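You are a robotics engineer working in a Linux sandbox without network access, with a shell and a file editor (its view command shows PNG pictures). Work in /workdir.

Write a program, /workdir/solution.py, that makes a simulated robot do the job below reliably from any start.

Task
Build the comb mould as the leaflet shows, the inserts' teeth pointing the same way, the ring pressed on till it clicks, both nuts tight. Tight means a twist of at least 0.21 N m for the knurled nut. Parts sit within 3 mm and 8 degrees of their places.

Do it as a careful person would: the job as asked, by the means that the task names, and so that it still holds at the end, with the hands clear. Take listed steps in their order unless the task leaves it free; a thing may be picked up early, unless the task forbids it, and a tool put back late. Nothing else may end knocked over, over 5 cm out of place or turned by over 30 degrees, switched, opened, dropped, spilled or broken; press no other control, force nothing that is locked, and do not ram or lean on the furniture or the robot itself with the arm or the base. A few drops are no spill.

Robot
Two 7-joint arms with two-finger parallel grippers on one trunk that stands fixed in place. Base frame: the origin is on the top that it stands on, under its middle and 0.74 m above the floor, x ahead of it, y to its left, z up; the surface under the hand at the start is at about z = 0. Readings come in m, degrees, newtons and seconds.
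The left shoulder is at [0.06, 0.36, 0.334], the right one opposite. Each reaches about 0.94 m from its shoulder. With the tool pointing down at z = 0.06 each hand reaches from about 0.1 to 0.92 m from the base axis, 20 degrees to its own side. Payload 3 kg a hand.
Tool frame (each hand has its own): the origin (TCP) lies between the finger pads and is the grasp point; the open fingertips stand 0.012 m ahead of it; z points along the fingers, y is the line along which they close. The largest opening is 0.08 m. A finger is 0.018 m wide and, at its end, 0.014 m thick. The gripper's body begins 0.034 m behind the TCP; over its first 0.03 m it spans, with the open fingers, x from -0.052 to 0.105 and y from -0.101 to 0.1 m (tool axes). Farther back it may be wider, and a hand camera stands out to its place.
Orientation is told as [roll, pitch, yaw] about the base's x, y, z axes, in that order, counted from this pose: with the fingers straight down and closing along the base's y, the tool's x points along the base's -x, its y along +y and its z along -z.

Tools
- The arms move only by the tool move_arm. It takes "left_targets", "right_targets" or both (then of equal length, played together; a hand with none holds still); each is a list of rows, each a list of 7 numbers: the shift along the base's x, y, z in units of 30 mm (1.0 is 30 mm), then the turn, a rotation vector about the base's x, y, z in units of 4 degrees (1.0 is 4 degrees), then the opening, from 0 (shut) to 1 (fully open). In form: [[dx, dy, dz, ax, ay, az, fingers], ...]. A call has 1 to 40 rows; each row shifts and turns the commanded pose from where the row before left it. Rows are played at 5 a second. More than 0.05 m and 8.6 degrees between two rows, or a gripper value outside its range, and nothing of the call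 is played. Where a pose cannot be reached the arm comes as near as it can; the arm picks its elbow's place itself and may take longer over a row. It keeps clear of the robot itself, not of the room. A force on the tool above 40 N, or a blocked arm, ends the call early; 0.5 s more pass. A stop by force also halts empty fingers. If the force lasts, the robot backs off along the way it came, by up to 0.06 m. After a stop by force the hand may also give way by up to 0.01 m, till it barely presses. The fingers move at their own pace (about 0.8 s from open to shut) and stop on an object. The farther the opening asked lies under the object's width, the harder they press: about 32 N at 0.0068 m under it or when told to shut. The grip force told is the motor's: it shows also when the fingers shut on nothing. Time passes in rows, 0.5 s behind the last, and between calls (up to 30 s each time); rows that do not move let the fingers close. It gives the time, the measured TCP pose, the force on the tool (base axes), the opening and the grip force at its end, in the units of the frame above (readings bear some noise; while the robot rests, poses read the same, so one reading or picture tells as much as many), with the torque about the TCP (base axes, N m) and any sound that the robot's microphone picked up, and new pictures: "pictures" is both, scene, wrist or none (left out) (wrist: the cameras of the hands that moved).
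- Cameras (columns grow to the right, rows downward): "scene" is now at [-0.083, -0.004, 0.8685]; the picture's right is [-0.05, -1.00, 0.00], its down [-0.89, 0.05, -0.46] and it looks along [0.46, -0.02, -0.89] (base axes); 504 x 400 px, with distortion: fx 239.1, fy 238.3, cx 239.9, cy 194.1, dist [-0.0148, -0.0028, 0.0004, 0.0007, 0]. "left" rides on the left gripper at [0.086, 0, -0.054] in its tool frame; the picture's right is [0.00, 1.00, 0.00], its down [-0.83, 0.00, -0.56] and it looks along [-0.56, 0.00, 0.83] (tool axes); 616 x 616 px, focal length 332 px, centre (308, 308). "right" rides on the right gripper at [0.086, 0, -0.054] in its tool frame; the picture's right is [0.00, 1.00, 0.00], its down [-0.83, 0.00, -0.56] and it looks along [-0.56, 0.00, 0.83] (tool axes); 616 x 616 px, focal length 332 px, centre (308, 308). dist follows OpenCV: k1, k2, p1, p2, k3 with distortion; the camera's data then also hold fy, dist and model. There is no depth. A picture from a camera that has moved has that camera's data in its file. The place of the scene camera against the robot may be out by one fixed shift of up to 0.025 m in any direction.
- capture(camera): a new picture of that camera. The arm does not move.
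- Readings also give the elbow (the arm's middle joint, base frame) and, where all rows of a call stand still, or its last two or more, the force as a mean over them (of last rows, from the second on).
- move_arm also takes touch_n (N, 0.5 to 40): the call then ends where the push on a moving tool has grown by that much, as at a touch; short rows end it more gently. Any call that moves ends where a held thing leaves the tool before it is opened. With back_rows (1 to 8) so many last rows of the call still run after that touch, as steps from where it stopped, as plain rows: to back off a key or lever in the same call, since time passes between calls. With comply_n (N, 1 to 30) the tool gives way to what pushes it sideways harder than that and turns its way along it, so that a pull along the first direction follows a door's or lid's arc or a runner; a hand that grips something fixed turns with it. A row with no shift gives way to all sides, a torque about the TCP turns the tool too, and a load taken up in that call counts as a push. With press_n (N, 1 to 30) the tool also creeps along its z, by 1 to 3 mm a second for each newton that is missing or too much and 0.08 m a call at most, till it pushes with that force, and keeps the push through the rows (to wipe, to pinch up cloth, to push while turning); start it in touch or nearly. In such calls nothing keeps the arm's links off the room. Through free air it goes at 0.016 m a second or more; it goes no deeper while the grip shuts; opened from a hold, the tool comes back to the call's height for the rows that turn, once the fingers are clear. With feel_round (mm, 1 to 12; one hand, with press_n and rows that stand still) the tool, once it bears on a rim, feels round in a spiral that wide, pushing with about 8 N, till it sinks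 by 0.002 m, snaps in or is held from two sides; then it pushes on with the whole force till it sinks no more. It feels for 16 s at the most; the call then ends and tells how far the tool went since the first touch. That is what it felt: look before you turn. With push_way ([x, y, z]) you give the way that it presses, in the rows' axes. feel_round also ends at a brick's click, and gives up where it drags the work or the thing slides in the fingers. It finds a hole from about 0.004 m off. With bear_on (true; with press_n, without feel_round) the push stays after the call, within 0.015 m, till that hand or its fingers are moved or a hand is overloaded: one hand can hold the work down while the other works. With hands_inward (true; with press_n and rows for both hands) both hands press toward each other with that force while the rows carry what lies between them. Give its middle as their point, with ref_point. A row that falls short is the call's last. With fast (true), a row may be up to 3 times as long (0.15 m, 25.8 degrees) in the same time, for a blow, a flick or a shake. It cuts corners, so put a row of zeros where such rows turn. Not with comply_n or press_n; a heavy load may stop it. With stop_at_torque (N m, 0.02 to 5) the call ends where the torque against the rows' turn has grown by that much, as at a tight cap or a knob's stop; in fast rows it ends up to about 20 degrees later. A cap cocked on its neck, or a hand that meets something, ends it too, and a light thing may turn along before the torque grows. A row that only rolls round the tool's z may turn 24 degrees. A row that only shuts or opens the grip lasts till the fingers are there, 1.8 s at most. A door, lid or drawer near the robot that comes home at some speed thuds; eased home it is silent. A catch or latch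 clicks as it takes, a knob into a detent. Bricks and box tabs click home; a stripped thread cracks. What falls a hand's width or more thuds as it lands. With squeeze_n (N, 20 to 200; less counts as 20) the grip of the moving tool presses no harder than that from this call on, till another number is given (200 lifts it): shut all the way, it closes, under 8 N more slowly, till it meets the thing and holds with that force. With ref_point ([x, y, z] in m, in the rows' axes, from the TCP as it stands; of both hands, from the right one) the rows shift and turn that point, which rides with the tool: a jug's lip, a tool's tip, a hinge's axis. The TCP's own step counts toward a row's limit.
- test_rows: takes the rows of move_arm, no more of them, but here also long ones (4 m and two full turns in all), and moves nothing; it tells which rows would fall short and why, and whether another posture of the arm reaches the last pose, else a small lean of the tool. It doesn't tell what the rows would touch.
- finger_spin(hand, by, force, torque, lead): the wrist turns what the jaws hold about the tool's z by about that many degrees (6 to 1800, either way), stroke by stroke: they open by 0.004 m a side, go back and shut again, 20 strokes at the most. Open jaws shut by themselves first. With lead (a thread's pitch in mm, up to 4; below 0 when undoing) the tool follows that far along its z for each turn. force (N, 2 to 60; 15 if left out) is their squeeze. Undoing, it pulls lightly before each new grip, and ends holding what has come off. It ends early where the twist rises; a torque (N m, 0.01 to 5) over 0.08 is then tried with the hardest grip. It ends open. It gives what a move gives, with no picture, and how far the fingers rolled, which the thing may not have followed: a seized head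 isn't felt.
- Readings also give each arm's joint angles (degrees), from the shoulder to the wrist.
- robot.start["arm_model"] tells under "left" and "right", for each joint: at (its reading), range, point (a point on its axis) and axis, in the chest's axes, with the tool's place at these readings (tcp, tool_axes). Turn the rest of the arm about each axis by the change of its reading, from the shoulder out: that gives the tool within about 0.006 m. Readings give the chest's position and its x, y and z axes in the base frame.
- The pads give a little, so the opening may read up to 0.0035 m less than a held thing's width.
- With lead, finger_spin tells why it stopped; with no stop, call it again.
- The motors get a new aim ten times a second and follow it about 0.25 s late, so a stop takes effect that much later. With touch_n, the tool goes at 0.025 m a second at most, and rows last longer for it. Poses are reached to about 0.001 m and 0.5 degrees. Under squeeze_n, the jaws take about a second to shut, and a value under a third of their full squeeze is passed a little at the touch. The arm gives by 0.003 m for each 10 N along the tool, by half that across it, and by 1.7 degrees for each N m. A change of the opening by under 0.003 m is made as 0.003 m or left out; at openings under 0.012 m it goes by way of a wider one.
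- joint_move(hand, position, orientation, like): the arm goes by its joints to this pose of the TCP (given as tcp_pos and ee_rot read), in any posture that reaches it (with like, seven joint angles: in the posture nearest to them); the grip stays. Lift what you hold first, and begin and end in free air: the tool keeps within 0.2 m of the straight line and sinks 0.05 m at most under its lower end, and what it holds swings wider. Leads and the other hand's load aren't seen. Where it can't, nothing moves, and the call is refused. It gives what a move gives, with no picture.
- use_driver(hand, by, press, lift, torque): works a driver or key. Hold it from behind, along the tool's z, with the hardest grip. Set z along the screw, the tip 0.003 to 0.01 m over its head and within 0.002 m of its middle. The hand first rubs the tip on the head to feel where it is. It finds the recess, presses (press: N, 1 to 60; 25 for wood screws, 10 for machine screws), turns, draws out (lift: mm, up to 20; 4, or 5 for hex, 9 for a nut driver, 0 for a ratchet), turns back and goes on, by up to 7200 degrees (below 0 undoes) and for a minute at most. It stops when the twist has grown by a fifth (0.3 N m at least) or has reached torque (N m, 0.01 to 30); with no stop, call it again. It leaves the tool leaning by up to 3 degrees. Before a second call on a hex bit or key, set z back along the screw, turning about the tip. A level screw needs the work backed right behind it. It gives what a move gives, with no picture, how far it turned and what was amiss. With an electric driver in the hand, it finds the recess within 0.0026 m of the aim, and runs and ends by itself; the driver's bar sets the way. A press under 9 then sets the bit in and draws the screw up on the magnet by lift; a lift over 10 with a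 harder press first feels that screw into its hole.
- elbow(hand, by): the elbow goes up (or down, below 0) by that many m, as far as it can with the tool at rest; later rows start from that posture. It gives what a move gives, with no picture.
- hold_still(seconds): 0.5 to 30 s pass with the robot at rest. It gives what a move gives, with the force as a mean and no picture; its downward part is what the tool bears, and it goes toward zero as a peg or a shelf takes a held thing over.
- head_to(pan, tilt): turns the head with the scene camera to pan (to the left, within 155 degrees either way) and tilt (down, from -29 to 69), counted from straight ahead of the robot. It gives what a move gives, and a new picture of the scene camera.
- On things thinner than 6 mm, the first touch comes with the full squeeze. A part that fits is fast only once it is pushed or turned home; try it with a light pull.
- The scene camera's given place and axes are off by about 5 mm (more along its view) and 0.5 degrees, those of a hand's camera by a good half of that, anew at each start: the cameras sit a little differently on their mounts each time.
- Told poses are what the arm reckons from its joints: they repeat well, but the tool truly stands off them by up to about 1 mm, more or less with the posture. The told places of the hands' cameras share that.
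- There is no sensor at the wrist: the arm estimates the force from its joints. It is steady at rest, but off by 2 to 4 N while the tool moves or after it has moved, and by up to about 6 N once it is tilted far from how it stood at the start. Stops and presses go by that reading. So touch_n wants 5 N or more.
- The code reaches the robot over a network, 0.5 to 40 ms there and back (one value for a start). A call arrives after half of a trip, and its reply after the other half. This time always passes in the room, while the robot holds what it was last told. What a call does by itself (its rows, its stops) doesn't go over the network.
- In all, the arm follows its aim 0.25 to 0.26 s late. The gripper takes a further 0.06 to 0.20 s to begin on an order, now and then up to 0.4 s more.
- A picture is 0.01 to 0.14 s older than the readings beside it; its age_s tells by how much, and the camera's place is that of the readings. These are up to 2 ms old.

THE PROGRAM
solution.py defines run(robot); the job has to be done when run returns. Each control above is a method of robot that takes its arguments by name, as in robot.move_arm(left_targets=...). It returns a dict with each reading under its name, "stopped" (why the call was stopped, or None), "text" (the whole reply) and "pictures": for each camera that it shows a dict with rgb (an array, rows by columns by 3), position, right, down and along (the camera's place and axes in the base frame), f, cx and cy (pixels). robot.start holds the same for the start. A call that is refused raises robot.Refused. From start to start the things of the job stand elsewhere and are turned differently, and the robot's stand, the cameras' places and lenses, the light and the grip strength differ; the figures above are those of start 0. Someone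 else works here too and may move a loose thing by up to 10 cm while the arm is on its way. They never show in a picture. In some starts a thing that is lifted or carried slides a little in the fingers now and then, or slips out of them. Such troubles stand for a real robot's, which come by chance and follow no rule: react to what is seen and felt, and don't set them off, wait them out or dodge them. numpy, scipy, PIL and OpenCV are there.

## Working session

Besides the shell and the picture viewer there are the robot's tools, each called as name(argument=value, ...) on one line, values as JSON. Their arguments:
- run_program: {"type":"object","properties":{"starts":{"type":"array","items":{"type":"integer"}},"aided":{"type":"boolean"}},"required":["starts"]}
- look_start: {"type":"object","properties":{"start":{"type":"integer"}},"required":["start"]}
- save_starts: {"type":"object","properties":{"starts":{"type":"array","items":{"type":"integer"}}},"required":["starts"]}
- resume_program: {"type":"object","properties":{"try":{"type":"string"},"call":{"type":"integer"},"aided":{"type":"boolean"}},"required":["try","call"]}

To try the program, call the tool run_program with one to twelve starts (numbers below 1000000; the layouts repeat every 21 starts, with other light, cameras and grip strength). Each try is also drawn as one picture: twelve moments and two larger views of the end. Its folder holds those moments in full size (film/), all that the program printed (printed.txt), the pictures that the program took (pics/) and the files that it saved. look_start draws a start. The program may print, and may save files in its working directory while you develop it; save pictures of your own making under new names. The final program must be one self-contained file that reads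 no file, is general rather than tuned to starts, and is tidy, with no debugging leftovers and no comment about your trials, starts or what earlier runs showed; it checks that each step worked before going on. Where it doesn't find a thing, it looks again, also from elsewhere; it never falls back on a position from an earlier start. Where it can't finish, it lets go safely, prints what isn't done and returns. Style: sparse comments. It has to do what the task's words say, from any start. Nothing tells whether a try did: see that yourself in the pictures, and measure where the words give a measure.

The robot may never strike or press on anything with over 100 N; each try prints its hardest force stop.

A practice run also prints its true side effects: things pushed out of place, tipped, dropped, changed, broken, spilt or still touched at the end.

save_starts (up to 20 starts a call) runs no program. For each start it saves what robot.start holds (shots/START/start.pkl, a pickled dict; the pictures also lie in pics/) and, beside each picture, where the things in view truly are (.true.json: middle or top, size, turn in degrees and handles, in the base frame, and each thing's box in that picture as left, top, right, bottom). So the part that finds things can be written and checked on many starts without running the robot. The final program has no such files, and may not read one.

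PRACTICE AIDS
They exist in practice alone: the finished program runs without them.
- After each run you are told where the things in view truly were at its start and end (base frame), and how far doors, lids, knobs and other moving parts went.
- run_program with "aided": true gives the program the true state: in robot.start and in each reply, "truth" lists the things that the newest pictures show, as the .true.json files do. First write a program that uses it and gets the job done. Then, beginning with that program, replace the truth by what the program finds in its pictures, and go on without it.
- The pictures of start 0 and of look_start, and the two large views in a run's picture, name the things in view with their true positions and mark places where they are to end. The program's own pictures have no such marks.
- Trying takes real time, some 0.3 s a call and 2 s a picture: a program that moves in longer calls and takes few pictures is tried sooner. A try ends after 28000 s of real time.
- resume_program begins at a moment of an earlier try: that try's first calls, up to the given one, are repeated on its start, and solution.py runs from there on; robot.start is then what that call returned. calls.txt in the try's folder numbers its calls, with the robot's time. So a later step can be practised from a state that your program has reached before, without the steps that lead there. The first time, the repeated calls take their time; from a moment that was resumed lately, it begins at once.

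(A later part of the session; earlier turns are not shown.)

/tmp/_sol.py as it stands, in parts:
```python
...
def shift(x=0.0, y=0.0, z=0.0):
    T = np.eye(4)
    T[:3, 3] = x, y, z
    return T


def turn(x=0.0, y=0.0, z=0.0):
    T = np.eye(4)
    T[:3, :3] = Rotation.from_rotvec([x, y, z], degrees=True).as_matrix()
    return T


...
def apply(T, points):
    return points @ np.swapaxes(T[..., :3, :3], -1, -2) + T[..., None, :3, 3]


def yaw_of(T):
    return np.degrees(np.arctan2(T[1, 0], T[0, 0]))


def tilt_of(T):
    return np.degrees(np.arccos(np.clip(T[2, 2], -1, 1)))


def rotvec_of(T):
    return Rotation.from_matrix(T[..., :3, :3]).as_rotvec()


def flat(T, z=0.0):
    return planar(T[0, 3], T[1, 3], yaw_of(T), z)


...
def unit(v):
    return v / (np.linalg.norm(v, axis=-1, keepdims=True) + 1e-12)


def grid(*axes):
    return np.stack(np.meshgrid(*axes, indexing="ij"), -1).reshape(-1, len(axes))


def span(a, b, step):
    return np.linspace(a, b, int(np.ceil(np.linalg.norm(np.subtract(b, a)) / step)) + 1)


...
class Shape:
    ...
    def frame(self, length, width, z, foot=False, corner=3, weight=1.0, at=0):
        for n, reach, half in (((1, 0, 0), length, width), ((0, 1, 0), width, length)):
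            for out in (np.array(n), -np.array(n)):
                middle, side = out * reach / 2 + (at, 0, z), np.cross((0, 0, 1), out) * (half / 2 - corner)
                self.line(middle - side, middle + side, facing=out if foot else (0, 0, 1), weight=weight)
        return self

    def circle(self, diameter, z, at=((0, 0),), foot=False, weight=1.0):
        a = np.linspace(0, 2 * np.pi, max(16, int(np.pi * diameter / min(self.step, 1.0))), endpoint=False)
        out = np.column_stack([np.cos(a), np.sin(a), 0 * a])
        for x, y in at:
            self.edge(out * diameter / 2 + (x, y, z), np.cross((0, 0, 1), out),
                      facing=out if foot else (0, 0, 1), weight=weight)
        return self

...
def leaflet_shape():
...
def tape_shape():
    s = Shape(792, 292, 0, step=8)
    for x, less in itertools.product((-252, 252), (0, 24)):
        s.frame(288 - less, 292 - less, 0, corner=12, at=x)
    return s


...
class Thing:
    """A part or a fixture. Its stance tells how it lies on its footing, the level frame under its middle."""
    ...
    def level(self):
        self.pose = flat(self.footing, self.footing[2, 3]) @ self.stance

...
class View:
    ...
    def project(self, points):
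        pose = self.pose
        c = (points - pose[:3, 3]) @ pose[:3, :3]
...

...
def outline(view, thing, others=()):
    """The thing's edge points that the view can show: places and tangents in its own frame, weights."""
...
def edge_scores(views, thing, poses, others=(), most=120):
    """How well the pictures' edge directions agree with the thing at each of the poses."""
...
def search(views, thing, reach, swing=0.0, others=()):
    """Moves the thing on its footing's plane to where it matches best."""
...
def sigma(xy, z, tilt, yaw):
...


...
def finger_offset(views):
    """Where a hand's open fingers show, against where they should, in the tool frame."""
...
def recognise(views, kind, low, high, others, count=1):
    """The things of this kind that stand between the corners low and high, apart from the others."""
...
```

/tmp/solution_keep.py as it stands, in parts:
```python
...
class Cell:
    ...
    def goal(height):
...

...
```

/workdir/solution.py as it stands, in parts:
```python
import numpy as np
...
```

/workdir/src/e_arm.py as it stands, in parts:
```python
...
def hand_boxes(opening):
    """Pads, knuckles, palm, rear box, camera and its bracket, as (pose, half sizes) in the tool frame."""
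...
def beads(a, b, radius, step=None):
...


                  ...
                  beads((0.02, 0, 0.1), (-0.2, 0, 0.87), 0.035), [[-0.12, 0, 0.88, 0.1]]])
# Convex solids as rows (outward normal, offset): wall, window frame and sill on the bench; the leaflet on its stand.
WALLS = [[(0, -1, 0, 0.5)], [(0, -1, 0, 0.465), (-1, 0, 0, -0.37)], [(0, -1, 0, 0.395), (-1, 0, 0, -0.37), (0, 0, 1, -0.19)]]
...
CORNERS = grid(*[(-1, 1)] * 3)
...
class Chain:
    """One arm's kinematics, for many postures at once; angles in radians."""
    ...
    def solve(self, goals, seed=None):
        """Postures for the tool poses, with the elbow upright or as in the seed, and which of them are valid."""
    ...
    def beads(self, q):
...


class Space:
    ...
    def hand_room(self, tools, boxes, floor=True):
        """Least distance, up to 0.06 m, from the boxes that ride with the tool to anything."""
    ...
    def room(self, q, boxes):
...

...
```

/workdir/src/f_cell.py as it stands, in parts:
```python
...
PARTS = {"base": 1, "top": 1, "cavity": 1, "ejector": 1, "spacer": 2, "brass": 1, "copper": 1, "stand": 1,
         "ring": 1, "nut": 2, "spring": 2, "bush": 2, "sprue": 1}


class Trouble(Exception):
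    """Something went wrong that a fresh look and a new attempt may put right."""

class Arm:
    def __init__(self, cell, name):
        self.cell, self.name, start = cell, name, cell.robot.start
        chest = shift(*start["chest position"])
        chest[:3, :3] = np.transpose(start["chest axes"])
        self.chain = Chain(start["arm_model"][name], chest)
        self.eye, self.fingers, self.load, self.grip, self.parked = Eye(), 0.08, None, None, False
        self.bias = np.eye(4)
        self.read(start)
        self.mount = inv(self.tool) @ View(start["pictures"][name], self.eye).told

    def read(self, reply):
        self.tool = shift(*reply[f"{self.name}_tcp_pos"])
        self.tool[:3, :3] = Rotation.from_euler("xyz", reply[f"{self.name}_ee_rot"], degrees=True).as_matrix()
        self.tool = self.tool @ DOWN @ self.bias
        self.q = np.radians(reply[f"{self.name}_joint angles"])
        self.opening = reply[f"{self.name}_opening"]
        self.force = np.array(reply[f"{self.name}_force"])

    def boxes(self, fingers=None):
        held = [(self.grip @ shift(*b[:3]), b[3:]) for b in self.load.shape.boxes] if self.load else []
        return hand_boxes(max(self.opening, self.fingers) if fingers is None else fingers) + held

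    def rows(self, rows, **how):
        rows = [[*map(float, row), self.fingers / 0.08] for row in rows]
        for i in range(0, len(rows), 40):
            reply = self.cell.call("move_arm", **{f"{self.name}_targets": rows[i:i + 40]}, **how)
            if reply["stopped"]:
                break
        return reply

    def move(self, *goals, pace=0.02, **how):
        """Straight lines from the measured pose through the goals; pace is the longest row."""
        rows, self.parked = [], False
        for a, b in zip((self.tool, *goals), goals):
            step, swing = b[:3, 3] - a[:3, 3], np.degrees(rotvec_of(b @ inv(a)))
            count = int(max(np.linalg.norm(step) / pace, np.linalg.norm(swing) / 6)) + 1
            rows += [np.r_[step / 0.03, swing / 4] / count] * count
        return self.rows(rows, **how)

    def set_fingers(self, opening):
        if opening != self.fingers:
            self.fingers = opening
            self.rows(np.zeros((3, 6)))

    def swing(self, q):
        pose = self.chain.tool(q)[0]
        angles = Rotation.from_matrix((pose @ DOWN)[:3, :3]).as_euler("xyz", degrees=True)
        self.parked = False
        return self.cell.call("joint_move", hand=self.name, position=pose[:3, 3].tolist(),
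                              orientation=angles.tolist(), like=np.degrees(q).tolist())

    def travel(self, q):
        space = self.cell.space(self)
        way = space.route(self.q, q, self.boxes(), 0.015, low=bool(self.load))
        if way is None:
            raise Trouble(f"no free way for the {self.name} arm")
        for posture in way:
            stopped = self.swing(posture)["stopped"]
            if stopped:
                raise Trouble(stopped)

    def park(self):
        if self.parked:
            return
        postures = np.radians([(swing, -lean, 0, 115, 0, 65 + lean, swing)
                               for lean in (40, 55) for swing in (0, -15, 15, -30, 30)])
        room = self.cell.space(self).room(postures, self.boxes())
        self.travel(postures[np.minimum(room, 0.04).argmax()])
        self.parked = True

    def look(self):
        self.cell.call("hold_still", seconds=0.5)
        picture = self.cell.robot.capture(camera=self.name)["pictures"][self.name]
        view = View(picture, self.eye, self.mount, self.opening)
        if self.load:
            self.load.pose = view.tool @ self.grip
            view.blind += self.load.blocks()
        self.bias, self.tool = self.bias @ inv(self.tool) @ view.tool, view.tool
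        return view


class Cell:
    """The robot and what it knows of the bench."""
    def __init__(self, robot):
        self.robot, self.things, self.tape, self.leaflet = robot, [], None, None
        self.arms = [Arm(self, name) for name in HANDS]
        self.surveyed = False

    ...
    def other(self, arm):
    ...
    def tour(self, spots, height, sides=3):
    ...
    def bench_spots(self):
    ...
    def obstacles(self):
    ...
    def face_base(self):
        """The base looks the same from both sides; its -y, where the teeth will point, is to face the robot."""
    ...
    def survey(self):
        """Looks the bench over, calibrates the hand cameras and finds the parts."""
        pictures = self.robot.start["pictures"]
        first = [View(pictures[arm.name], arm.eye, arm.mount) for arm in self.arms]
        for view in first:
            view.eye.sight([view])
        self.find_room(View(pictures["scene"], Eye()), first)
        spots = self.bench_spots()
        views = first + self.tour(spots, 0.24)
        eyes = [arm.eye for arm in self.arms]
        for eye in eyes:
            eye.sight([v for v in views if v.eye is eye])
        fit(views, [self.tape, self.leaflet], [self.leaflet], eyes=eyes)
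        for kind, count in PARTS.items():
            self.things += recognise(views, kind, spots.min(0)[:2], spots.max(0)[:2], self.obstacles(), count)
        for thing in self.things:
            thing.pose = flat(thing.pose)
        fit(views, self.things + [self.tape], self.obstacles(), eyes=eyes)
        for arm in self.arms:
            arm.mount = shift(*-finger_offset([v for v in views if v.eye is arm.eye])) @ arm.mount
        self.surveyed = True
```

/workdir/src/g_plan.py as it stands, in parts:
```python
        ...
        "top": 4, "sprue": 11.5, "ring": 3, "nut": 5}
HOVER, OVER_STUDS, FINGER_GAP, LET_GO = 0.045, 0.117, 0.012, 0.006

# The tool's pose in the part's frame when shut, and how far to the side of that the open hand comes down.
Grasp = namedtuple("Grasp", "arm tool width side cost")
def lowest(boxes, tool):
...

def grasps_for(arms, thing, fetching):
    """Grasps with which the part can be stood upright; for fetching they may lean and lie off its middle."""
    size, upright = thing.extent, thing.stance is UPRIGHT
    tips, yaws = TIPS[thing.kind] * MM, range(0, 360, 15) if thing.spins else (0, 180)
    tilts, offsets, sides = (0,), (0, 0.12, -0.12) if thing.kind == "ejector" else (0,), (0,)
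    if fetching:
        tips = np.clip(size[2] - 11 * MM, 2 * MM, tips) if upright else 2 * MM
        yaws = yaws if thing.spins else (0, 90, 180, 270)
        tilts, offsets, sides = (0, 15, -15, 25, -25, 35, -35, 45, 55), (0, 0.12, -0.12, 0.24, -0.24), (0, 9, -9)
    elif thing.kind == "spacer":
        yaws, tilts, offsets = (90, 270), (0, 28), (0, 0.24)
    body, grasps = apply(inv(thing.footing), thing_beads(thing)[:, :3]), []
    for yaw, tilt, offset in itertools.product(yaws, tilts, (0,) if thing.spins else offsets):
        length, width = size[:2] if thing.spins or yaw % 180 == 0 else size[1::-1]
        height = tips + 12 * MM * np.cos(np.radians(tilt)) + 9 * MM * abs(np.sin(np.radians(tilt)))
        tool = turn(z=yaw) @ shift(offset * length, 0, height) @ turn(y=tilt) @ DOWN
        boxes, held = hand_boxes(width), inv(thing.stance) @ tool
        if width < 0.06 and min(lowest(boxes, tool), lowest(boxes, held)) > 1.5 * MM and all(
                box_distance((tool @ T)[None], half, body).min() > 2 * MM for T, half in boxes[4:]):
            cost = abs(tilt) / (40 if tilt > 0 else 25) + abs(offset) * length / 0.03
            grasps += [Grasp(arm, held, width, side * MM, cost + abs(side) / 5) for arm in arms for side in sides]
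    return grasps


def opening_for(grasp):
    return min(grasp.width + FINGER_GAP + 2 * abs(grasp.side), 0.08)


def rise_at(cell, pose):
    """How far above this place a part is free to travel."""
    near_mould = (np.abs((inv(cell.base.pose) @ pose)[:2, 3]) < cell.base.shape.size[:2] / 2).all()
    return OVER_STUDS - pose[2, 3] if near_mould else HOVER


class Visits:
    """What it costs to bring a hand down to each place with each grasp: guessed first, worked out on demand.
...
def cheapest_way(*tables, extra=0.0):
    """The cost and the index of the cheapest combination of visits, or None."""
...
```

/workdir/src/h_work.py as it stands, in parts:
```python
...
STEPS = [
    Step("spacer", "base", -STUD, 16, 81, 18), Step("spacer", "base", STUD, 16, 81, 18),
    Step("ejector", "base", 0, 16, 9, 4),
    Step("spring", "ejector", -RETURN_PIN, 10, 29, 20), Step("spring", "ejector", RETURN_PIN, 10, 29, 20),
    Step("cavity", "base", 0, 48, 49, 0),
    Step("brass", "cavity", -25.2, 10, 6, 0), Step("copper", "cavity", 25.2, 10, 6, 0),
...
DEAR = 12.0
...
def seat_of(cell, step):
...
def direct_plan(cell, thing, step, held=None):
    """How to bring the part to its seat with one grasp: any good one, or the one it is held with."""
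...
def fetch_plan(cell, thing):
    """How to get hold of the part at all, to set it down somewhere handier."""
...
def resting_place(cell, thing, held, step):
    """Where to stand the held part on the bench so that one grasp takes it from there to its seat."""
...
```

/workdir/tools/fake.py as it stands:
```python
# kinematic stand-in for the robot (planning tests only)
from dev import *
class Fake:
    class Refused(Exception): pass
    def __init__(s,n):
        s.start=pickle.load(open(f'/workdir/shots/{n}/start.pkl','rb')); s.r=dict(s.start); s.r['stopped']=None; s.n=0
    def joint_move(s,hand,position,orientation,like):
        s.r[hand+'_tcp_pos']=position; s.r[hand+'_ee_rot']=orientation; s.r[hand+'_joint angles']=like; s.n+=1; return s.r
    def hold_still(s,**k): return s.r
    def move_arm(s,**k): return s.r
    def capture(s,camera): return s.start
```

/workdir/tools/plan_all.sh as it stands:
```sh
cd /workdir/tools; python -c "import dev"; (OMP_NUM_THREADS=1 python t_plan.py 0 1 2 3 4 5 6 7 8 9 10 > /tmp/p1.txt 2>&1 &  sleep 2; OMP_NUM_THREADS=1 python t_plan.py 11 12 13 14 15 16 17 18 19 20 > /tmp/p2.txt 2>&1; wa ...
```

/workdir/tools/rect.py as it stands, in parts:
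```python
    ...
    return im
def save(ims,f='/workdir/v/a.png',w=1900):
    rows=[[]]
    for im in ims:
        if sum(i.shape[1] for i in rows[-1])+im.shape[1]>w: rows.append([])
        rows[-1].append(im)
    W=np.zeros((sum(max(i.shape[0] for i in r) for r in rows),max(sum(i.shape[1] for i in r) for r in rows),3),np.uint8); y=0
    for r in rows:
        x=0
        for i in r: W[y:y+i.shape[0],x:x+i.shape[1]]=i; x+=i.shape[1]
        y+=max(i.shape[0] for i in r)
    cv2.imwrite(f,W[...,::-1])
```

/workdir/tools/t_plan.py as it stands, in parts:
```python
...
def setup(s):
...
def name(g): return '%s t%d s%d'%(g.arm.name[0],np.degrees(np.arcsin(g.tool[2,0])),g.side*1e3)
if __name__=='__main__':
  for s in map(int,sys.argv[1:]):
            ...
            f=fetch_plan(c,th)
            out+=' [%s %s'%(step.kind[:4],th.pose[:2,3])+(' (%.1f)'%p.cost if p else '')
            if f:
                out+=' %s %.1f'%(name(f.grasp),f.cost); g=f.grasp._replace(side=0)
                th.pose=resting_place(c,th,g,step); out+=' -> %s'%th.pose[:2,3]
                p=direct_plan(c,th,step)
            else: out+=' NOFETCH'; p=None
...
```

View /workdir/v/plate.jpg

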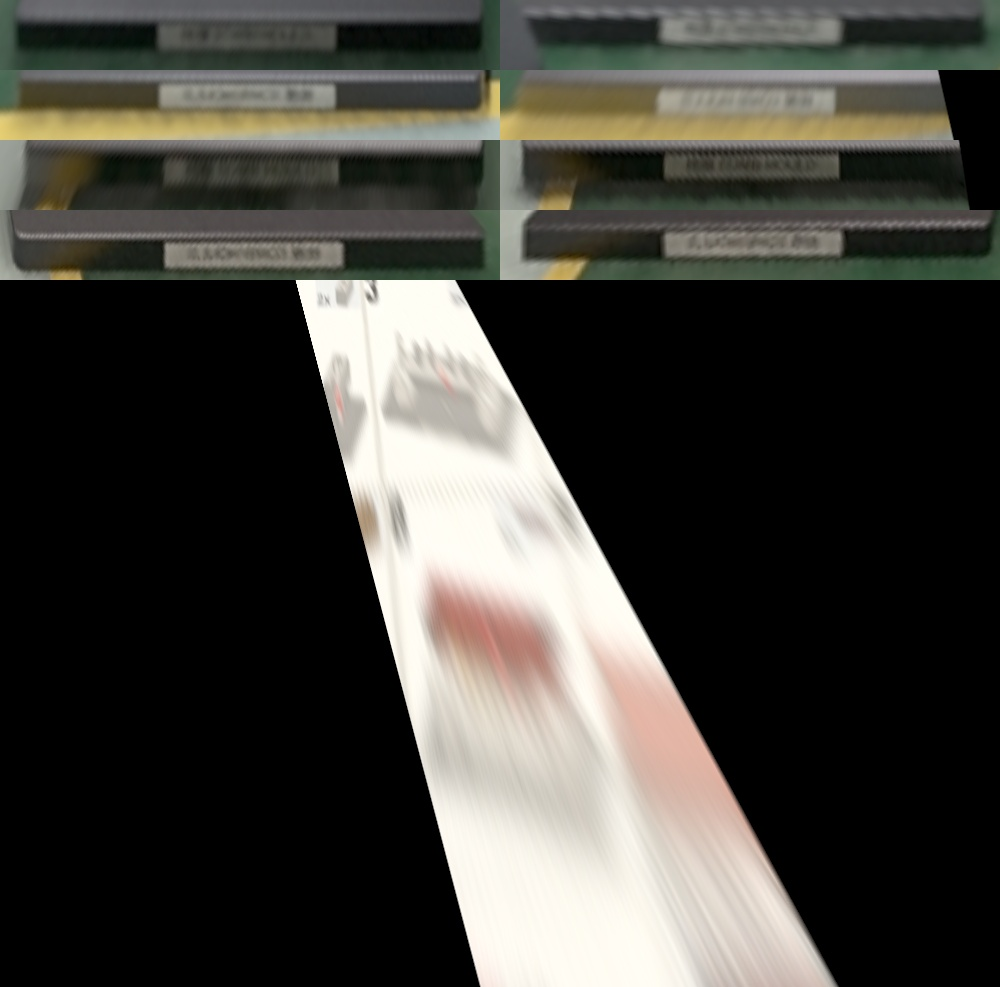

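```bash
cd /workdir && python - <<'E'
p='/workdir/src/e_arm.py'; s=open(p).read()
old=s[s.index('POST = '):s.index('# Convex solids')]
s=s.replace(old,'''POST = np.vstack([beads((0, 0, 0), (0, 0, 0.035), 0.053, 0.012), beads((0, 0, 0.06), (0, 0, 0.08), 0.045),
                  beads((-0.07, 0, 0.105), (0.06, 0, 0.105), 0.026, 0.01),
                  beads((0.01, 0, 0.11), (-0.2, 0, 0.87), 0.033), [[-0.12, 0, 0.88, 0.1]]])
''')
open(p,'w').write(s)

p='/workdir/src/f_cell.py'; s=open(p).read()
old=s[s.index('class Arm:'):s.index('    def travel(self, q):')]
s=s.replace(old,'''class Arm:
    """One arm: tool is its measured pose, aim the commanded one, grip its load's pose in the tool frame."""

    def __init__(self, cell, name):
        self.cell, self.name, start = cell, name, cell.robot.start
        chest = shift(*start["chest position"])
        chest[:3, :3] = np.transpose(start["chest axes"])
        self.chain = Chain(start["arm_model"][name], chest)
        self.eye, self.bias, self.fingers, self.parked = Eye(), np.eye(4), 0.08, False
        self.load = self.grasp = self.grip = None
        self.read(start)
        self.aim = self.tool
        self.mount = inv(self.tool) @ View(start["pictures"][name], self.eye).told

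    def read(self, reply):
        self.tool = shift(*reply[f"{self.name}_tcp_pos"])
        self.tool[:3, :3] = Rotation.from_euler("xyz", reply[f"{self.name}_ee_rot"], degrees=True).as_matrix()
        self.tool = self.tool @ DOWN @ self.bias
        self.q = np.radians(reply[f"{self.name}_joint angles"])
        self.opening = reply[f"{self.name}_opening"]
        self.force = np.array(reply[f"{self.name}_force"])

    def call(self, control, aim=None, **arguments):
        reply = self.cell.call(control, **arguments)
        arrived = aim is not None and not reply["stopped"] and np.abs(aim - self.tool)[:3, 3].max() < 0.008
        self.aim = aim if arrived else self.tool
        if self.load:
            thing = self.load
            thing.pose = self.tool @ self.grip
            if "left the tool" in (reply["stopped"] or "") or self.opening < self.grasp.width - 0.005:
                self.load = None
                self.cell.lose(thing, "slipped out")
        return reply

    def boxes(self):
        held = [(self.grip @ shift(*b[:3]), b[3:]) for b in self.load.shape.boxes] if self.load else []
        return hand_boxes(max(self.opening, self.fingers)) + held

    def rows(self, rows, aim=None, **how):
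        targets = [[*map(float, row), self.fingers / 0.08] for row in rows]
        return self.call("move_arm", aim, **{f"{self.name}_targets": targets}, **how)

    def move(self, goal, pace=0.012, **how):
        """A straight line to the goal in rows of at most pace; tells whether it ran to its end."""
        step, swing = goal[:3, 3] - self.aim[:3, 3], np.degrees(rotvec_of(goal @ inv(self.aim)))
        count = min(int(max(np.linalg.norm(step) / pace, np.linalg.norm(swing) / 4)) + 1, 40)
        self.parked = False
        return not self.rows([np.r_[step / 0.03, swing / 4] / count] * count, goal, **how)["stopped"]

    def go(self, goal):
        if not self.move(goal):
            raise Trouble(f"the {self.name} arm was stopped")

    def rise(self):
        """Goes straight up till the hand and its load are above whatever they are among."""
        pose = self.load.pose if self.load else self.tool @ shift(z=0.015)
        free = OVER_STUDS if self.cell.over_mould(pose, 0.03) else HOVER
        if pose[2, 3] < free - 0.004:
            self.go(up(self.aim, free - pose[2, 3]))

    def set_fingers(self, opening):
        if opening != self.fingers:
            self.fingers = opening
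            self.rows(np.zeros((3, 6)), self.aim)

    def let_go(self):
        self.load = None
        self.set_fingers(min(self.grasp.width + LET_GO, 0.08))

    def swing(self, q):
        pose = self.chain.tool(q)[0]
        angles = Rotation.from_matrix((pose @ DOWN)[:3, :3]).as_euler("xyz", degrees=True)
        self.parked = False
        return self.call("joint_move", pose @ self.bias, hand=self.name, position=pose[:3, 3].tolist(),
                         orientation=angles.tolist(), like=np.degrees(q).tolist())

''')
s=s.replace('''        self.cell.call("hold_still", seconds=0.5)
''','''        self.call("hold_still", self.aim, seconds=0.5)
''')
s=s.replace('''        self.bias, self.tool = self.bias @ inv(self.tool) @ view.tool, view.tool
        return view
''','''        return view
''')
s=s.replace('''            arm.mount = shift(*-finger_offset([v for v in views if v.eye is arm.eye])) @ arm.mount
        self.surveyed = True
''','''            arm.bias = shift(*finger_offset([v for v in views if v.eye is arm.eye]))
            arm.mount, arm.tool, arm.aim = inv(arm.bias) @ arm.mount, arm.tool @ arm.bias, arm.aim @ arm.bias
        self.face_base()
        self.surveyed = True

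    def over_mould(self, pose, margin=0.0):
        return self.base and (np.abs((inv(self.base.pose) @ pose)[:2, 3]) < self.base.shape.size[:2] / 2 + margin).all()

    def lose(self, thing, how):
        self.things.remove(thing)
        self.missing.append(thing)
        raise Trouble(f"the {thing.kind} {how}")

    def find_missing(self):
        """Looks for each lost part around its last place, then over the whole bench."""
        while self.missing:
            lost, spots = self.missing[0], self.bench_spots()
            for reach, height in ((0.13, 0.2), (2.0, 0.22)):
                near = spots[np.linalg.norm(spots[:, :2] - lost.pose[:2, 3], axis=1) < reach]
                views = self.tour(near, height)
                found = recognise(views, lost.kind, near.min(0)[:2], near.max(0)[:2], self.obstacles())
                if found:
                    break
            else:
                raise Trouble(f"the {lost.kind} can't be found")
            self.things += found
            self.missing.pop(0)
''')
s=s.replace('''        self.robot, self.things, self.tape, self.leaflet = robot, [], None, None
''','''        self.robot, self.things, self.missing = robot, [], []
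        self.tape = self.leaflet = self.base = None
''')
s=s.replace('''         "ring": 1, "nut": 2, "spring": 2, "bush": 2, "sprue": 1}
''','''         "ring": 1, "nut": 2, "spring": 2, "bush": 2, "sprue": 1}
HOVER, OVER_STUDS, FINGER_GAP, LET_GO = 0.045, 0.117, 0.012, 0.006
''')
open(p,'w').write(s)

p='/workdir/src/g_plan.py'; s=open(p).read()
s=s.replace('HOVER, OVER_STUDS, FINGER_GAP, LET_GO = 0.045, 0.117, 0.012, 0.006\n','')
s=s.replace('''    near_mould = (np.abs((inv(cell.base.pose) @ pose)[:2, 3]) < cell.base.shape.size[:2] / 2).all()
    return OVER_STUDS - pose[2, 3] if near_mould else HOVER
''','''    return OVER_STUDS - pose[2, 3] if cell.over_mould(pose) else HOVER
''')
s=s.replace('''        height = tips + 12 * MM * np.cos(np.radians(tilt)) + 9 * MM * abs(np.sin(np.radians(tilt)))
        tool = turn(z=yaw) @ shift(offset * length, 0, height) @ turn(y=tilt) @ DOWN
''','''        tool = turn(z=yaw) @ shift(offset * length, 0, tips) @ leaning(tilt)
''')
s=s.replace('''def grasps_for(''','''def leaning(tilt):
    """The tool leaning about the line along which it closes, with its lowest corner at z = 0."""
    tool = turn(y=tilt) @ DOWN
    return up(tool, -lowest(hand_boxes(0.0)[:1], tool))


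def grasps_for(''')
s=s.replace('''def opening_for(grasp):''','''def pushes_for(arms, thing, heading):
    """Poses of the nearly shut hand just behind the part, for a push along the heading."""
    size, pushes = thing.extent, []
    length = size[0] if thing.spins or heading % 180 == 0 else size[1]
    for yaw, tilt in itertools.product((0, 90, 180, 270), (0, 15, -15, 25, -25, 35, 45)):
        tool = up(turn(z=yaw) @ leaning(tilt), 3 * MM)
        corners = np.vstack([apply(tool @ T, CORNERS * half) for T, half in hand_boxes(FINGER_GAP)])
        front = corners[corners[:, 2] < size[2] + 5 * MM, 0].max()
        tool = inv(thing.stance) @ turn(z=heading) @ shift(-length / 2 - front - 3 * MM) @ tool
        pushes += [Grasp(arm, tool, 0.0, 0.0, abs(tilt) / 40 + yaw % 180 / 90) for arm in arms if front < 0.03]
    return pushes


def opening_for(grasp):''')
open(p,'w').write(s)

p='/workdir/src/h_work.py'; s=open(p).read()
s+='''

def shove_plan(cell, thing):
    """A push that brings a part which no grasp can reach to where one can: the hand's pose and the part's way."""
    start, options = thing.pose, []
    space = cell.space(cell.arms[0], but=[thing], other_parked=True)
    body = [(shift(*b[:3]), b[3:]) for b in thing.shape.boxes]
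    for heading, length in itertools.product(range(0, 360, 30 if thing.spins else 90), (0.035, 0.07)):
        way = (thing.footing @ turn(z=heading))[:3, 0] * length
        poses = np.array([shift(*part) @ start for part in span(way / 4, way, 0.01)])
        pushes = pushes_for(cell.arms, thing, heading)
        if space.hand_room(poses, body, floor=False).min() > 0.004:
            found = cheapest_way(Visits(cell, thing, start, pushes), Visits(cell, thing, poses[-1], pushes))
            thing.pose = poses[-1]
            fetch = found and fetch_plan(cell, thing)
            thing.pose = start
            if fetch:
                options.append((found[0] + fetch.cost + 10 * length, pushes[found[1][0]], way))
    if not options:
        raise Trouble(f"no hand can get at the {thing.kind}")
    return min(options, key=lambda option: option[0])[1:]
'''
open(p,'w').write(s)
E
cat > src/i_do.py <<'E'


# ---------------------------------------------------------------- handling parts

CLOSE_UP = (8, 6, 4, 3, 2, 2)


def glances(cell, arm, pose, offsets=()):
    """Views from the reachable offsets (towards the camera, sideways, up) and at last from the tool pose itself."""
    q, valid = arm.chain.solve(pose[None])
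    if not valid[0]:
        raise Trouble("out of reach")
    postures = [q[0]]
    if len(offsets):
        poses = np.array([shift(*offset) @ pose for offset in apply(turn(z=yaw_of(pose)), np.array(offsets))])
        aside, valid = arm.chain.solve(poses, q[0])
        postures = [*aside[valid & (cell.space(arm).room(aside, arm.boxes()) > 0.012)], q[0]]
    views = []
    for posture in postures:
        arm.travel(posture)
        views.append(arm.look())
    return views


def reach_for(cell, thing, grasp):
    """Measures the part from close by and brings the open fingers down around it."""
    arm, planned, rise = grasp.arm, thing.pose, rise_at(cell, thing.pose)
    local = grasp.tool @ shift(y=grasp.side)
    cell.other(arm).park()
    arm.set_fingers(opening_for(grasp))
    views = glances(cell, arm, up(planned @ local, rise), [(-0.06, 0, 0.04)])
    search(views, thing, 0.01, 12, cell.obstacles())
    if confirm(views, thing, cell.obstacles(), spread=sigma(5, 0.7, 0.1, 5), reaches=CLOSE_UP) < FOUND:
        thing.pose = planned
        cell.lose(thing, "isn't where it was")
    thing.level()
    if np.abs(apply(thing.pose @ local, CORNERS * 0.05) - apply(planned @ local, CORNERS * 0.05)).max() > 0.005:
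        raise Trouble(f"the {thing.kind} has moved a little")
    arm.go(up(thing.pose @ local, rise - 0.005))
    if not arm.move(thing.pose @ local, pace=0.005, touch_n=10):
        cell.lose(thing, "or something near it was in the fingers' way")


def take(cell, thing, grasp):
    arm = grasp.arm
    reach_for(cell, thing, grasp)
    arm.set_fingers(0.0)
    if abs(arm.opening - grasp.width) > 0.004:
        arm.set_fingers(opening_for(grasp))
        cell.lose(thing, "didn't come between the fingers")
    along, _, deep = (inv(arm.tool) @ thing.pose @ grasp.tool)[:3, 3]
    arm.load, arm.grip = thing, shift(along, 0, deep) @ inv(grasp.tool)
    arm.grasp = grasp._replace(tool=inv(arm.grip), side=0.0)
    arm.rise()


def shove(cell, thing):
    push, way = shove_plan(cell, thing)
    reach_for(cell, thing, push)
    arm, begin = push.arm, push.arm.tool
    arm.move(shift(*way) @ arm.aim, pace=0.004, touch_n=15)
    back = shift(*-0.004 * unit(way))
    thing.pose = back @ shift(*(arm.tool - begin)[:3, 3] * (1, 1, 0)) @ thing.pose
    arm.go(back @ arm.aim)
    arm.rise()


SLIDES = grid(np.arange(-12, 12.1, 0.5), np.arange(-6, 12.1, 1.0), np.arange(-15, 15.1, 2.5))
SLIDE_POSES = np.array([shift(x * MM, 0, z * MM) @ turn(y=pitch) for x, z, pitch in SLIDES])


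def check_grip(cell, arm, view):
    """Measures how the load sits between the fingers; tells whether it has slid."""
    thing, view = arm.load, copy.copy(view)
    thing.pose, view.blind = view.tool @ inv(arm.grasp.tool), view.blind[:5]
    size = np.linalg.norm(SLIDES * (1, 1, 0.5), axis=1)
    poses = view.tool @ SLIDE_POSES @ inv(arm.grasp.tool)
    scores = edge_scores([view], thing, poses, cell.obstacles()) - 0.004 * size - 0.08 * (size > 1.6)
    slid = size[scores.argmax()] > 1.6
    spread = np.r_[0.7 * MM, 0.3 * MM, 0.4 * MM, np.radians([0.3, 1.0, 0.3])]
    if slid:
        thing.pose, spread = poses[scores.argmax()], spread * (3, 1, 3, 1, 3, 1)
    rating = confirm([view], thing, cell.obstacles(), spread=spread, axes=view.tool, reaches=CLOSE_UP[2:])
    arm.grip = inv(view.tool) @ thing.pose
    note("grip %.2f" % rating, SLIDES[scores.argmax()] if slid else "", arm.grip @ arm.grasp.tool, inv(arm.aim) @ arm.tool)
    if slid:
        arm.grasp = arm.grasp._replace(tool=inv(arm.grip))
    return slid


def put_down(cell, arm, step):
    """Stands the load on a free spot of the bench."""
    thing = arm.load
    place = resting_place(cell, thing, arm.grasp, step)
    check_grip(cell, arm, glances(cell, arm, up(place, HOVER) @ arm.grasp.tool)[-1])
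    arm.go(up(place, HOVER - 0.005) @ inv(arm.grip))
    if arm.move(up(place, 0.006) @ inv(arm.grip), pace=0.005, touch_n=10):
        arm.move(up(place, -0.003) @ inv(arm.grip), pace=0.0015, touch_n=6)
    note("put down", thing.pose[2, 3] * 1e3)
    if thing.pose[2, 3] > 0.008:
        raise Trouble("something lies on the free spot")
    arm.let_go()
    thing.pose, thing.stance = flat(thing.pose), UPRIGHT
    arm.rise()


def measure_mould(cell, views, step):
    """Brings the base, all that sits on it, and the part that carries the next one up to date."""
    base, before = cell.base, cell.base.pose
    base.pose = flat(before)
    search(views, base, 0.004, 2, cell.obstacles())
    rating = confirm(views, base, cell.obstacles(), spread=sigma(3, 0.5, 0.1, 2), reaches=CLOSE_UP)
    base.level()
    note("base %.2f" % rating, inv(before) @ base.pose)
    for thing in cell.things:
        if thing.seated and thing is not base:
            thing.pose = base.pose @ inv(before) @ thing.pose
            if thing.kind == step.host:
                rating = confirm(views, thing, cell.obstacles(), spread=sigma(0.7, 0.3, 0.1, 1), reaches=CLOSE_UP[2:])
                note("host %.2f" % rating, inv(base.pose) @ thing.pose)


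def bring_over(cell, plan, step):
    """Carries the load to just above its first contact; gives the plan, made anew if the load has slid."""
    arm, thing = plan.grasp.arm, plan.thing
    offsets = [(0, 0.11, 0.07), (0, -0.11, 0.07)] if thing.shape.size[0] > 0.09 else [(-0.07, 0.03, 0.01)]
    over = OVER_STUDS - seat_of(cell, step)[2, 3]
    views = glances(cell, arm, tool_over_seat(cell, plan, step, over), offsets)
    for height in (over, (step.lead + 5) * MM):
        if height < over:
            arm.go(tool_over_seat(cell, plan, step, over))
            arm.go(tool_over_seat(cell, plan, step, height))
            views.append(arm.look())
        measure_mould(cell, views, step)
        if check_grip(cell, arm, views[-1]):
            plan = direct_plan(cell, thing, step, arm.grasp)
            if plan is None:
                raise Trouble(f"the {thing.kind} has slid too far in the fingers")
            arm.rise()
            return bring_over(cell, plan, step)
    return plan


def tool_over_seat(cell, plan, step, height):
    return up(seat_of(cell, step) @ turn(z=plan.yaw), height) @ inv(plan.grasp.arm.grip)


def lower_in(cell, plan, step, depth):
    """Lowers the load to that height above its seat, feeling round wherever it bears on a rim."""
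    arm, seat = plan.grasp.arm, seat_of(cell, step)
    arm.go(tool_over_seat(cell, plan, step, (step.lead + 3) * MM))
    for _ in range(4):
        arm.move(up(arm.aim, seat[2, 3] + (depth or -2 * MM) - plan.thing.pose[2, 3]), pace=0.002, touch_n=8)
        note("down", (inv(seat) @ plan.thing.pose)[:3, 3] * 1e3, arm.force)
        if plan.thing.pose[2, 3] - seat[2, 3] < depth + 2.2 * MM:
            return
        reply = arm.rows(np.zeros((5, 6)), press_n=10, feel_round=3, push_way=[0, 0, -1])
        note("felt", (inv(seat) @ plan.thing.pose)[:3, 3] * 1e3, (reply["stopped"] or "")[28:60])
        if plan.thing.pose[2, 3] - seat[2, 3] < depth + 2.2 * MM:
            return
    raise Trouble(f"the {step.kind} doesn't go down to its seat")


def check_seat(cell, arm, thing, step, yaw):
    """Looks at the part that was just let go, and tells whether it sits."""
    views = [arm.look(), *glances(cell, arm, arm.aim, [(-0.03, 0.05, 0.02), (-0.03, -0.05, 0.02)])[:-1]]
    measure_mould(cell, views, step)
    seat = seat_of(cell, step) @ turn(z=yaw)
    poses = np.array([up(seat, height * MM) for height in span(-1, step.lead + 2, 0.5)])
    thing.pose = seat
    thing.pose = poses[edge_scores(views, thing, poses, cell.obstacles()).argmax()]
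    rating = confirm(views, thing, cell.obstacles(), spread=sigma(1, 1, 2, 3), reaches=CLOSE_UP)
    error = inv(seat) @ thing.pose
    note("SEAT %.2f" % rating, error)
    if rating < 0.8 * FOUND:
        cell.lose(thing, "isn't on its seat")
    thing.seated = bool(error[2, 3] < 2 * MM and tilt_of(error) < 3)
    return thing.seated


def set_in(cell, plan, step):
    arm, thing = plan.grasp.arm, plan.thing
    plan = bring_over(cell, plan, step)
    if step.kind == "ring":
        lower_in(cell, plan, step, 0.006)
        checkpoint(cell, step)
        for force in (12, 20, 30):
            reply = arm.rows(np.zeros((12, 6)), press_n=force)
            note(force, thing.pose[2, 3], [l for l in reply["text"].split("\n") if not l.startswith(("left", "right", "chest"))])
    elif step.kind == "nut":
        arm.move(tool_over_seat(cell, plan, step, 0.005), pace=0.0015, touch_n=6)
        note("nut on", thing.pose[2, 3])
        checkpoint(cell, step)
        arm.load = None
        for _ in range(3):
            reply = arm.call("finger_spin", hand=arm.name, by=1800, force=20, torque=0.3, lead=1.25)
            note((arm.tool @ arm.grip)[2, 3], [l for l in reply["text"].split("\n") if not l.startswith(("left", "right", "chest"))])
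    else:
        lower_in(cell, plan, step, plan.drop)
    arm.let_go()
    arm.rise()
    return check_seat(cell, arm, thing, step, plan.yaw)


def advance(cell, step):
    """Makes one move towards the step; tells whether the step is done."""
    for arm in cell.arms:
        arm.rise()
        if arm.load:
            put_down(cell, arm, step)
    cell.find_missing()
    checkpoint(cell, step)
    loose = [thing for thing in cell.things if thing.kind == step.kind and not thing.seated]
    if not loose:
        raise Trouble(f"no {step.kind} was found")
    direct = min(filter(None, (direct_plan(cell, thing, step) for thing in loose)), key=lambda p: p.cost, default=None)
    fetch = None
    if direct is None or direct.cost > DEAR:
        fetch = min(filter(None, (fetch_plan(cell, thing) for thing in loose)), key=lambda p: p.cost, default=None)
    plan = fetch or direct
    note("==", step.kind, "shove" if plan is None else ("fetch" if fetch else "direct", plan.grasp.arm.name, round(float(plan.cost), 1), plan.drop))
    if plan is None:
        shove(cell, loose[0])
        return False
    take(cell, plan.thing, plan.grasp)
    return not fetch and set_in(cell, plan, step)


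def run(robot):
    cell = Cell(robot)
    cell.survey()
    build(cell, STEPS)


def build(cell, steps):
    for step in steps:
        for _ in range(8):
            try:
                if advance(cell, step):
                    break
            except Trouble as trouble:
                print(f"{step.kind}: {trouble}")
        else:
            print("not done:", step.kind)
            break
    for arm in cell.arms:
        arm.rise()
        arm.park()
E
cat > exp/debug.py <<'E'


import pickle,time,os,traceback,base64
np.set_printoptions(precision=1,suppress=True,linewidth=170)
_CROPS=[]; _LOG=[]; _NOTES=[]; _N=[0]; _STATES={}; _ON=[False]
def _fmt(x):
    if isinstance(x,np.ndarray) and x.shape==(4,4): return '(%.1f %.1f %.1f|%.1f %.1f %.1f)'%(*x[:3,3]*1e3,*np.degrees(rotvec_of(x)))
    return '%.3g'%x if isinstance(x,float) else str(x)
def note(*a): _NOTES.append('%d '%_N[0]+' '.join(map(_fmt,a)))
_print=print
def print(*a): note('PRINT',*a); _print(_N[0],*a)
def checkpoint(cell,step):
    T=cell.things+cell.missing; idx=lambda t:None if t is None else [x is t for x in T].index(True)
    _STATES[_N[0]]=dict(step=STEPS.index(step),things=[(t.kind,t.pose,None if t.stance is UPRIGHT else t.stance,t.seated,any(t is m for m in cell.missing)) for t in T],
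        tape=cell.tape.pose,leaflet=cell.leaflet.pose,model=cell.robot.start['arm_model'],
        arms=[dict(error=a.eye.error,sighted=a.eye.sighted,load=idx(a.load),grasp=a.grasp and tuple(a.grasp)[1:],
                   own={k:getattr(a,k) for k in ('bias','fingers','parked','aim','mount','grip')}) for a in cell.arms])
    note('checkpoint',step.kind)
def _restore(robot,S):
    robot.start=dict(robot.start,arm_model=S['model'])
    pic=dict(right=[1,0,0],down=[0,1,0],along=[0,0,1],position=[0,0,0],f=1,cx=1,cy=1,rgb=np.zeros((4,4,3)))
    robot.start['pictures']=dict(left=pic,right=pic); c=Cell(robot); T=[]
    c.tape=Thing('tape',S['tape'],tape_shape()); c.leaflet=Thing('leaflet',S['leaflet'],leaflet_shape()); c.surveyed=True
    for k,p,st,se,m in S['things']:
        t=Thing(k,p,stance=UPRIGHT if st is None else st); t.seated=se; T.append(t); (c.missing if m else c.things).append(t)
        if k=='base': c.base=t
    for a,d in zip(c.arms,S['arms']):
        a.eye.error,a.eye.sighted=d['error'],d['sighted']; a.__dict__.update(d['own']); a.read(robot.start)
        a.load=None if d['load'] is None else T[d['load']]; a.grasp=d['grasp'] and Grasp(a,*d['grasp'])
    _ON[0]=True
    return c
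def _overlay(view,t,others,size=250):
    uv=np.clip(view.project(apply(t.pose,t.shape.rows[:,:3])),0,615); c=(uv.max(0)+uv.min(0))/2
    r=np.ptp(uv,axis=0).max()/2+22; s=size/2/r
    M=np.array([[-s,0,size/2+s*c[0]],[0,-s,size/2+s*c[1]]])
    im=cv2.warpAffine(view.rgb,M,(size,size),flags=cv2.INTER_CUBIC); im=(255*(im/255.)**.65).astype('u1')
    for q in view.project(apply(t.pose,outline(view,t,others)[0]))@M[:,:2].T+M[:,2]: cv2.circle(im,tuple((q*16).astype(int)),9,(255,0,255),-1,cv2.LINE_AA,4)
    return im
_confirm=confirm
def _pack(v): return dict(call=getattr(v,'call',0),told=v.told,mount=v.mount,blind=v.blind,error=v.eye.error.copy(),focal=v.focal,middle=v.middle)
def confirm(views,thing,others,**how):
    before=thing.pose.copy(); r=_confirm(views,thing,others,**how)
    if _ON[0]:
        _LOG.append(dict(call=_N[0],kind=thing.kind,stance=thing.stance,before=before,after=thing.pose.copy(),rating=r,how=how,views=[_pack(v) for v in views],others=[(o.kind,o.pose.copy()) for o in others if o is not thing]))
        if 'spread' in how and 'axes' not in how and how['spread'][0]>.004: note('see',thing.kind,'%.2f'%r,thing.pose[:3,3]*1e3)
    return r
_look=Arm.look
def _lk(self):
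    v=_look(self); v.call=_N[0]; return v
Arm.look=_lk
_survey=Cell.survey
def _sv(self):
    _survey(self); _ON[0]=True; note('found',len(self.things),[(a.eye.error[:3]*1e3,a.bias[:3,3]*1e3) for a in self.arms])
Cell.survey=_sv
class _Count:
    def __init__(s,r): s._r=r; s.start=r.start; s.Refused=r.Refused
    def __getattr__(s,k):
        f=getattr(s._r,k)
        def g(**a):
            _N[0]+=1; r=f(**a)
            if r.get('stopped') and not ('touch_n' in a or 'press_n' in a): note('stopped',k,r['stopped'][:150])
            extra=[l for l in r.get('text','').split('\n') if 'sound' in l or 'heard' in l]
            if extra: note('SOUND',extra)
            return r
        return g
_run=run
_RESUME=None
def _experiment(cell,S): build(cell,STEPS[S['step']:])
def run(robot):
    t=time.time(); robot=_Count(robot)
    try:
        if _RESUME:
            _N[0],S=pickle.loads(base64.b64decode(_RESUME)); _experiment(_restore(robot,S),S)
        else: _run(robot)
    except Exception: print(traceback.format_exc()[-700:])
    pickle.dump((_LOG,_STATES),open('log.pkl','wb')); open('notes.txt','w').write('\n'.join(_NOTES)+'\n'); _print('real s',round(time.time()-t))
E
cat tools/build.py; cat > tools/resume.py <<'E'
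# resume.py RUN CALL [extra.py]: builds solution.py that continues from a checkpoint
import sys,pickle,base64,subprocess,glob
run,call=glob.glob('/workdir/runs/'+sys.argv[1]+'*')[0],int(sys.argv[2])
S=pickle.load(open(run+'/log.pkl','rb'))[1][call]
subprocess.run(['python','/workdir/tools/build.py','/workdir/exp/debug.py'])
with open('/workdir/solution.py','a') as f:
    f.write('\n_RESUME=%r\n'%base64.b64encode(pickle.dumps((call,S))).decode())
    for e in sys.argv[3:]: f.write(open(e).read())
print(run.split('/')[-1],call)
E
python - <<'E'
p='/workdir/tools/t_plan.py'; s=open(p).read()
s=s.replace('''            out+=' [%s %s'%(step.kind[:4],th.pose[:2,3])+(' (%.1f)'%p.cost if p else '')
''','''            out+=' [%s %s'%(step.kind[:4],th.pose[:2,3])+(' (%.1f)'%p.cost if p else '')
            if not f:
                try: g,w=shove_plan(c,th); out+=' SHOVE %s %s'%(name(g),w); th.pose=shift(*w)@th.pose; f=fetch_plan(c,th)
                except Trouble: pass
''')
open(p,'w').write(s)
E
cd tools; python t_plan.py 0 8 14 15 | sed -E 's/ [a-z]{3,4}:[lr][0-9.]+(t[0-9]+)?(d[0-9]+)?//g'
```

```text
import glob,sys
src=''.join(open(f).read() for f in sorted(glob.glob('/workdir/src/*.py')))
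for extra in sys.argv[1:]: src+='\n\n'+open(extra).read()
open('/workdir/solution.py','w').write(src)
print(src.count('\n'),'lines')
0  [cavi [0.3  0.12] SHOVE r t0 s0 [-0.   -0.04  0.  ] r t0 s0 0.5 -> [0.28 0.01]] [copp [0.14 0.2 ] r t0 s-9 3.4 -> [0.32 0.05]] [top [0.74 0.26] l t35 s0 2.3 -> [0.28 0.01]] [ring [ 0.86 -0.05] r t25 s0 1.3 -> [ 0.56 -0.11]] [nut [0.82 0.05] l t14 s0 1.1 -> [ 0.52 -0.11]] 10
8  [spri [0.11 0.06] r t25 s0 1.3 -> [0.33 0.02]] [spri [ 0.15 -0.07] l t14 s0 1.1 -> [ 0.49 -0.07]] [cavi [0.31 0.16] SHOVE r t0 s0 [-0.07 -0.    0.  ] r t14 s0 2.6 -> [0.3  0.06]] [spru [ 0.87 -0.02] r t35 s0 1.8 -> [ 0.49 -0.11]] [nut [0.72 0.25] l t25 s0 1.6 -> [ 0.53 -0.11]] 12
14  [cavi [0.19 0.16] r t14 s0 2.9 -> [0.24 0.01]] [bras [ 0.1  -0.02] l t45 s9 4.4 -> [0.24 0.01]] [bush [ 0.81 -0.02] r t14 s0 1.0 -> [ 0.51 -0.07]] 5
15  [cavi [0.55 0.36] NOFETCH] NONE 4
```

```bash
cd /workdir/tools && cat > t_map.py <<'E'
from t_plan import *
def draw(c,size=640,extra=()):
    im=np.full((size,size,3),255,'u1'); f=lambda P:np.column_stack([size/2-P[:,1]*size/1.3,size-(P[:,0]+.15)*size/1.3]).astype(int)
    for t in c.things+[c.leaflet,c.tape]:
        for q in f(apply(t.pose,t.shape.rows[:,:3])): cv2.circle(im,tuple(q),0,(0,0,0),-1)
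        cv2.putText(im,t.kind,tuple(f(t.pose[None,:3,3])[0]+(5,0)),0,.35,(0,0,255))
    for b in np.vstack([POST[:8]]+[a.chain.pedestal for a in c.arms]): cv2.circle(im,tuple(f(b[None])[0]),int(b[3]*size/1.3),(200,150,0))
    return im
if __name__=='__main__':
    cv2.imwrite('/workdir/v/a.png',np.hstack([draw(setup(int(s))) for s in sys.argv[1:]]))
E
python t_map.py 15 19
```

```text
(no output)
```

View /workdir/v/a.png

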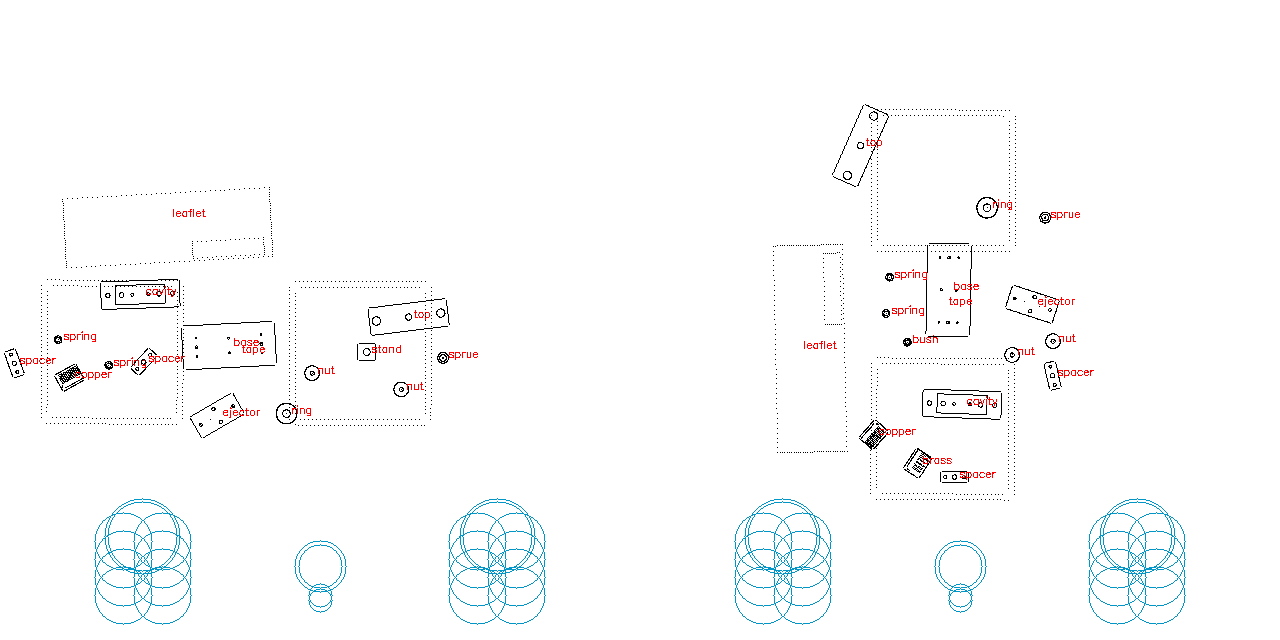

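```bash
cd /workdir && sed -i 's/(0.035, 0.07))/(0.02, 0.035, 0.07))/' src/h_work.py
cd tools; python t_plan.py 15 | sed -E 's/ [a-z]{3,4}:[lr][0-9.]+(t[0-9]+)?(d[0-9]+)?//g'; cd ..; python tools/build.py exp/debug.py
```

```text
15  [cavi [0.55 0.36] SHOVE l t-14 s0 [-0.02 -0.    0.  ] l t0 s0 1.5 -> [ 0.65 -0.03]] 6
1677 lines
```

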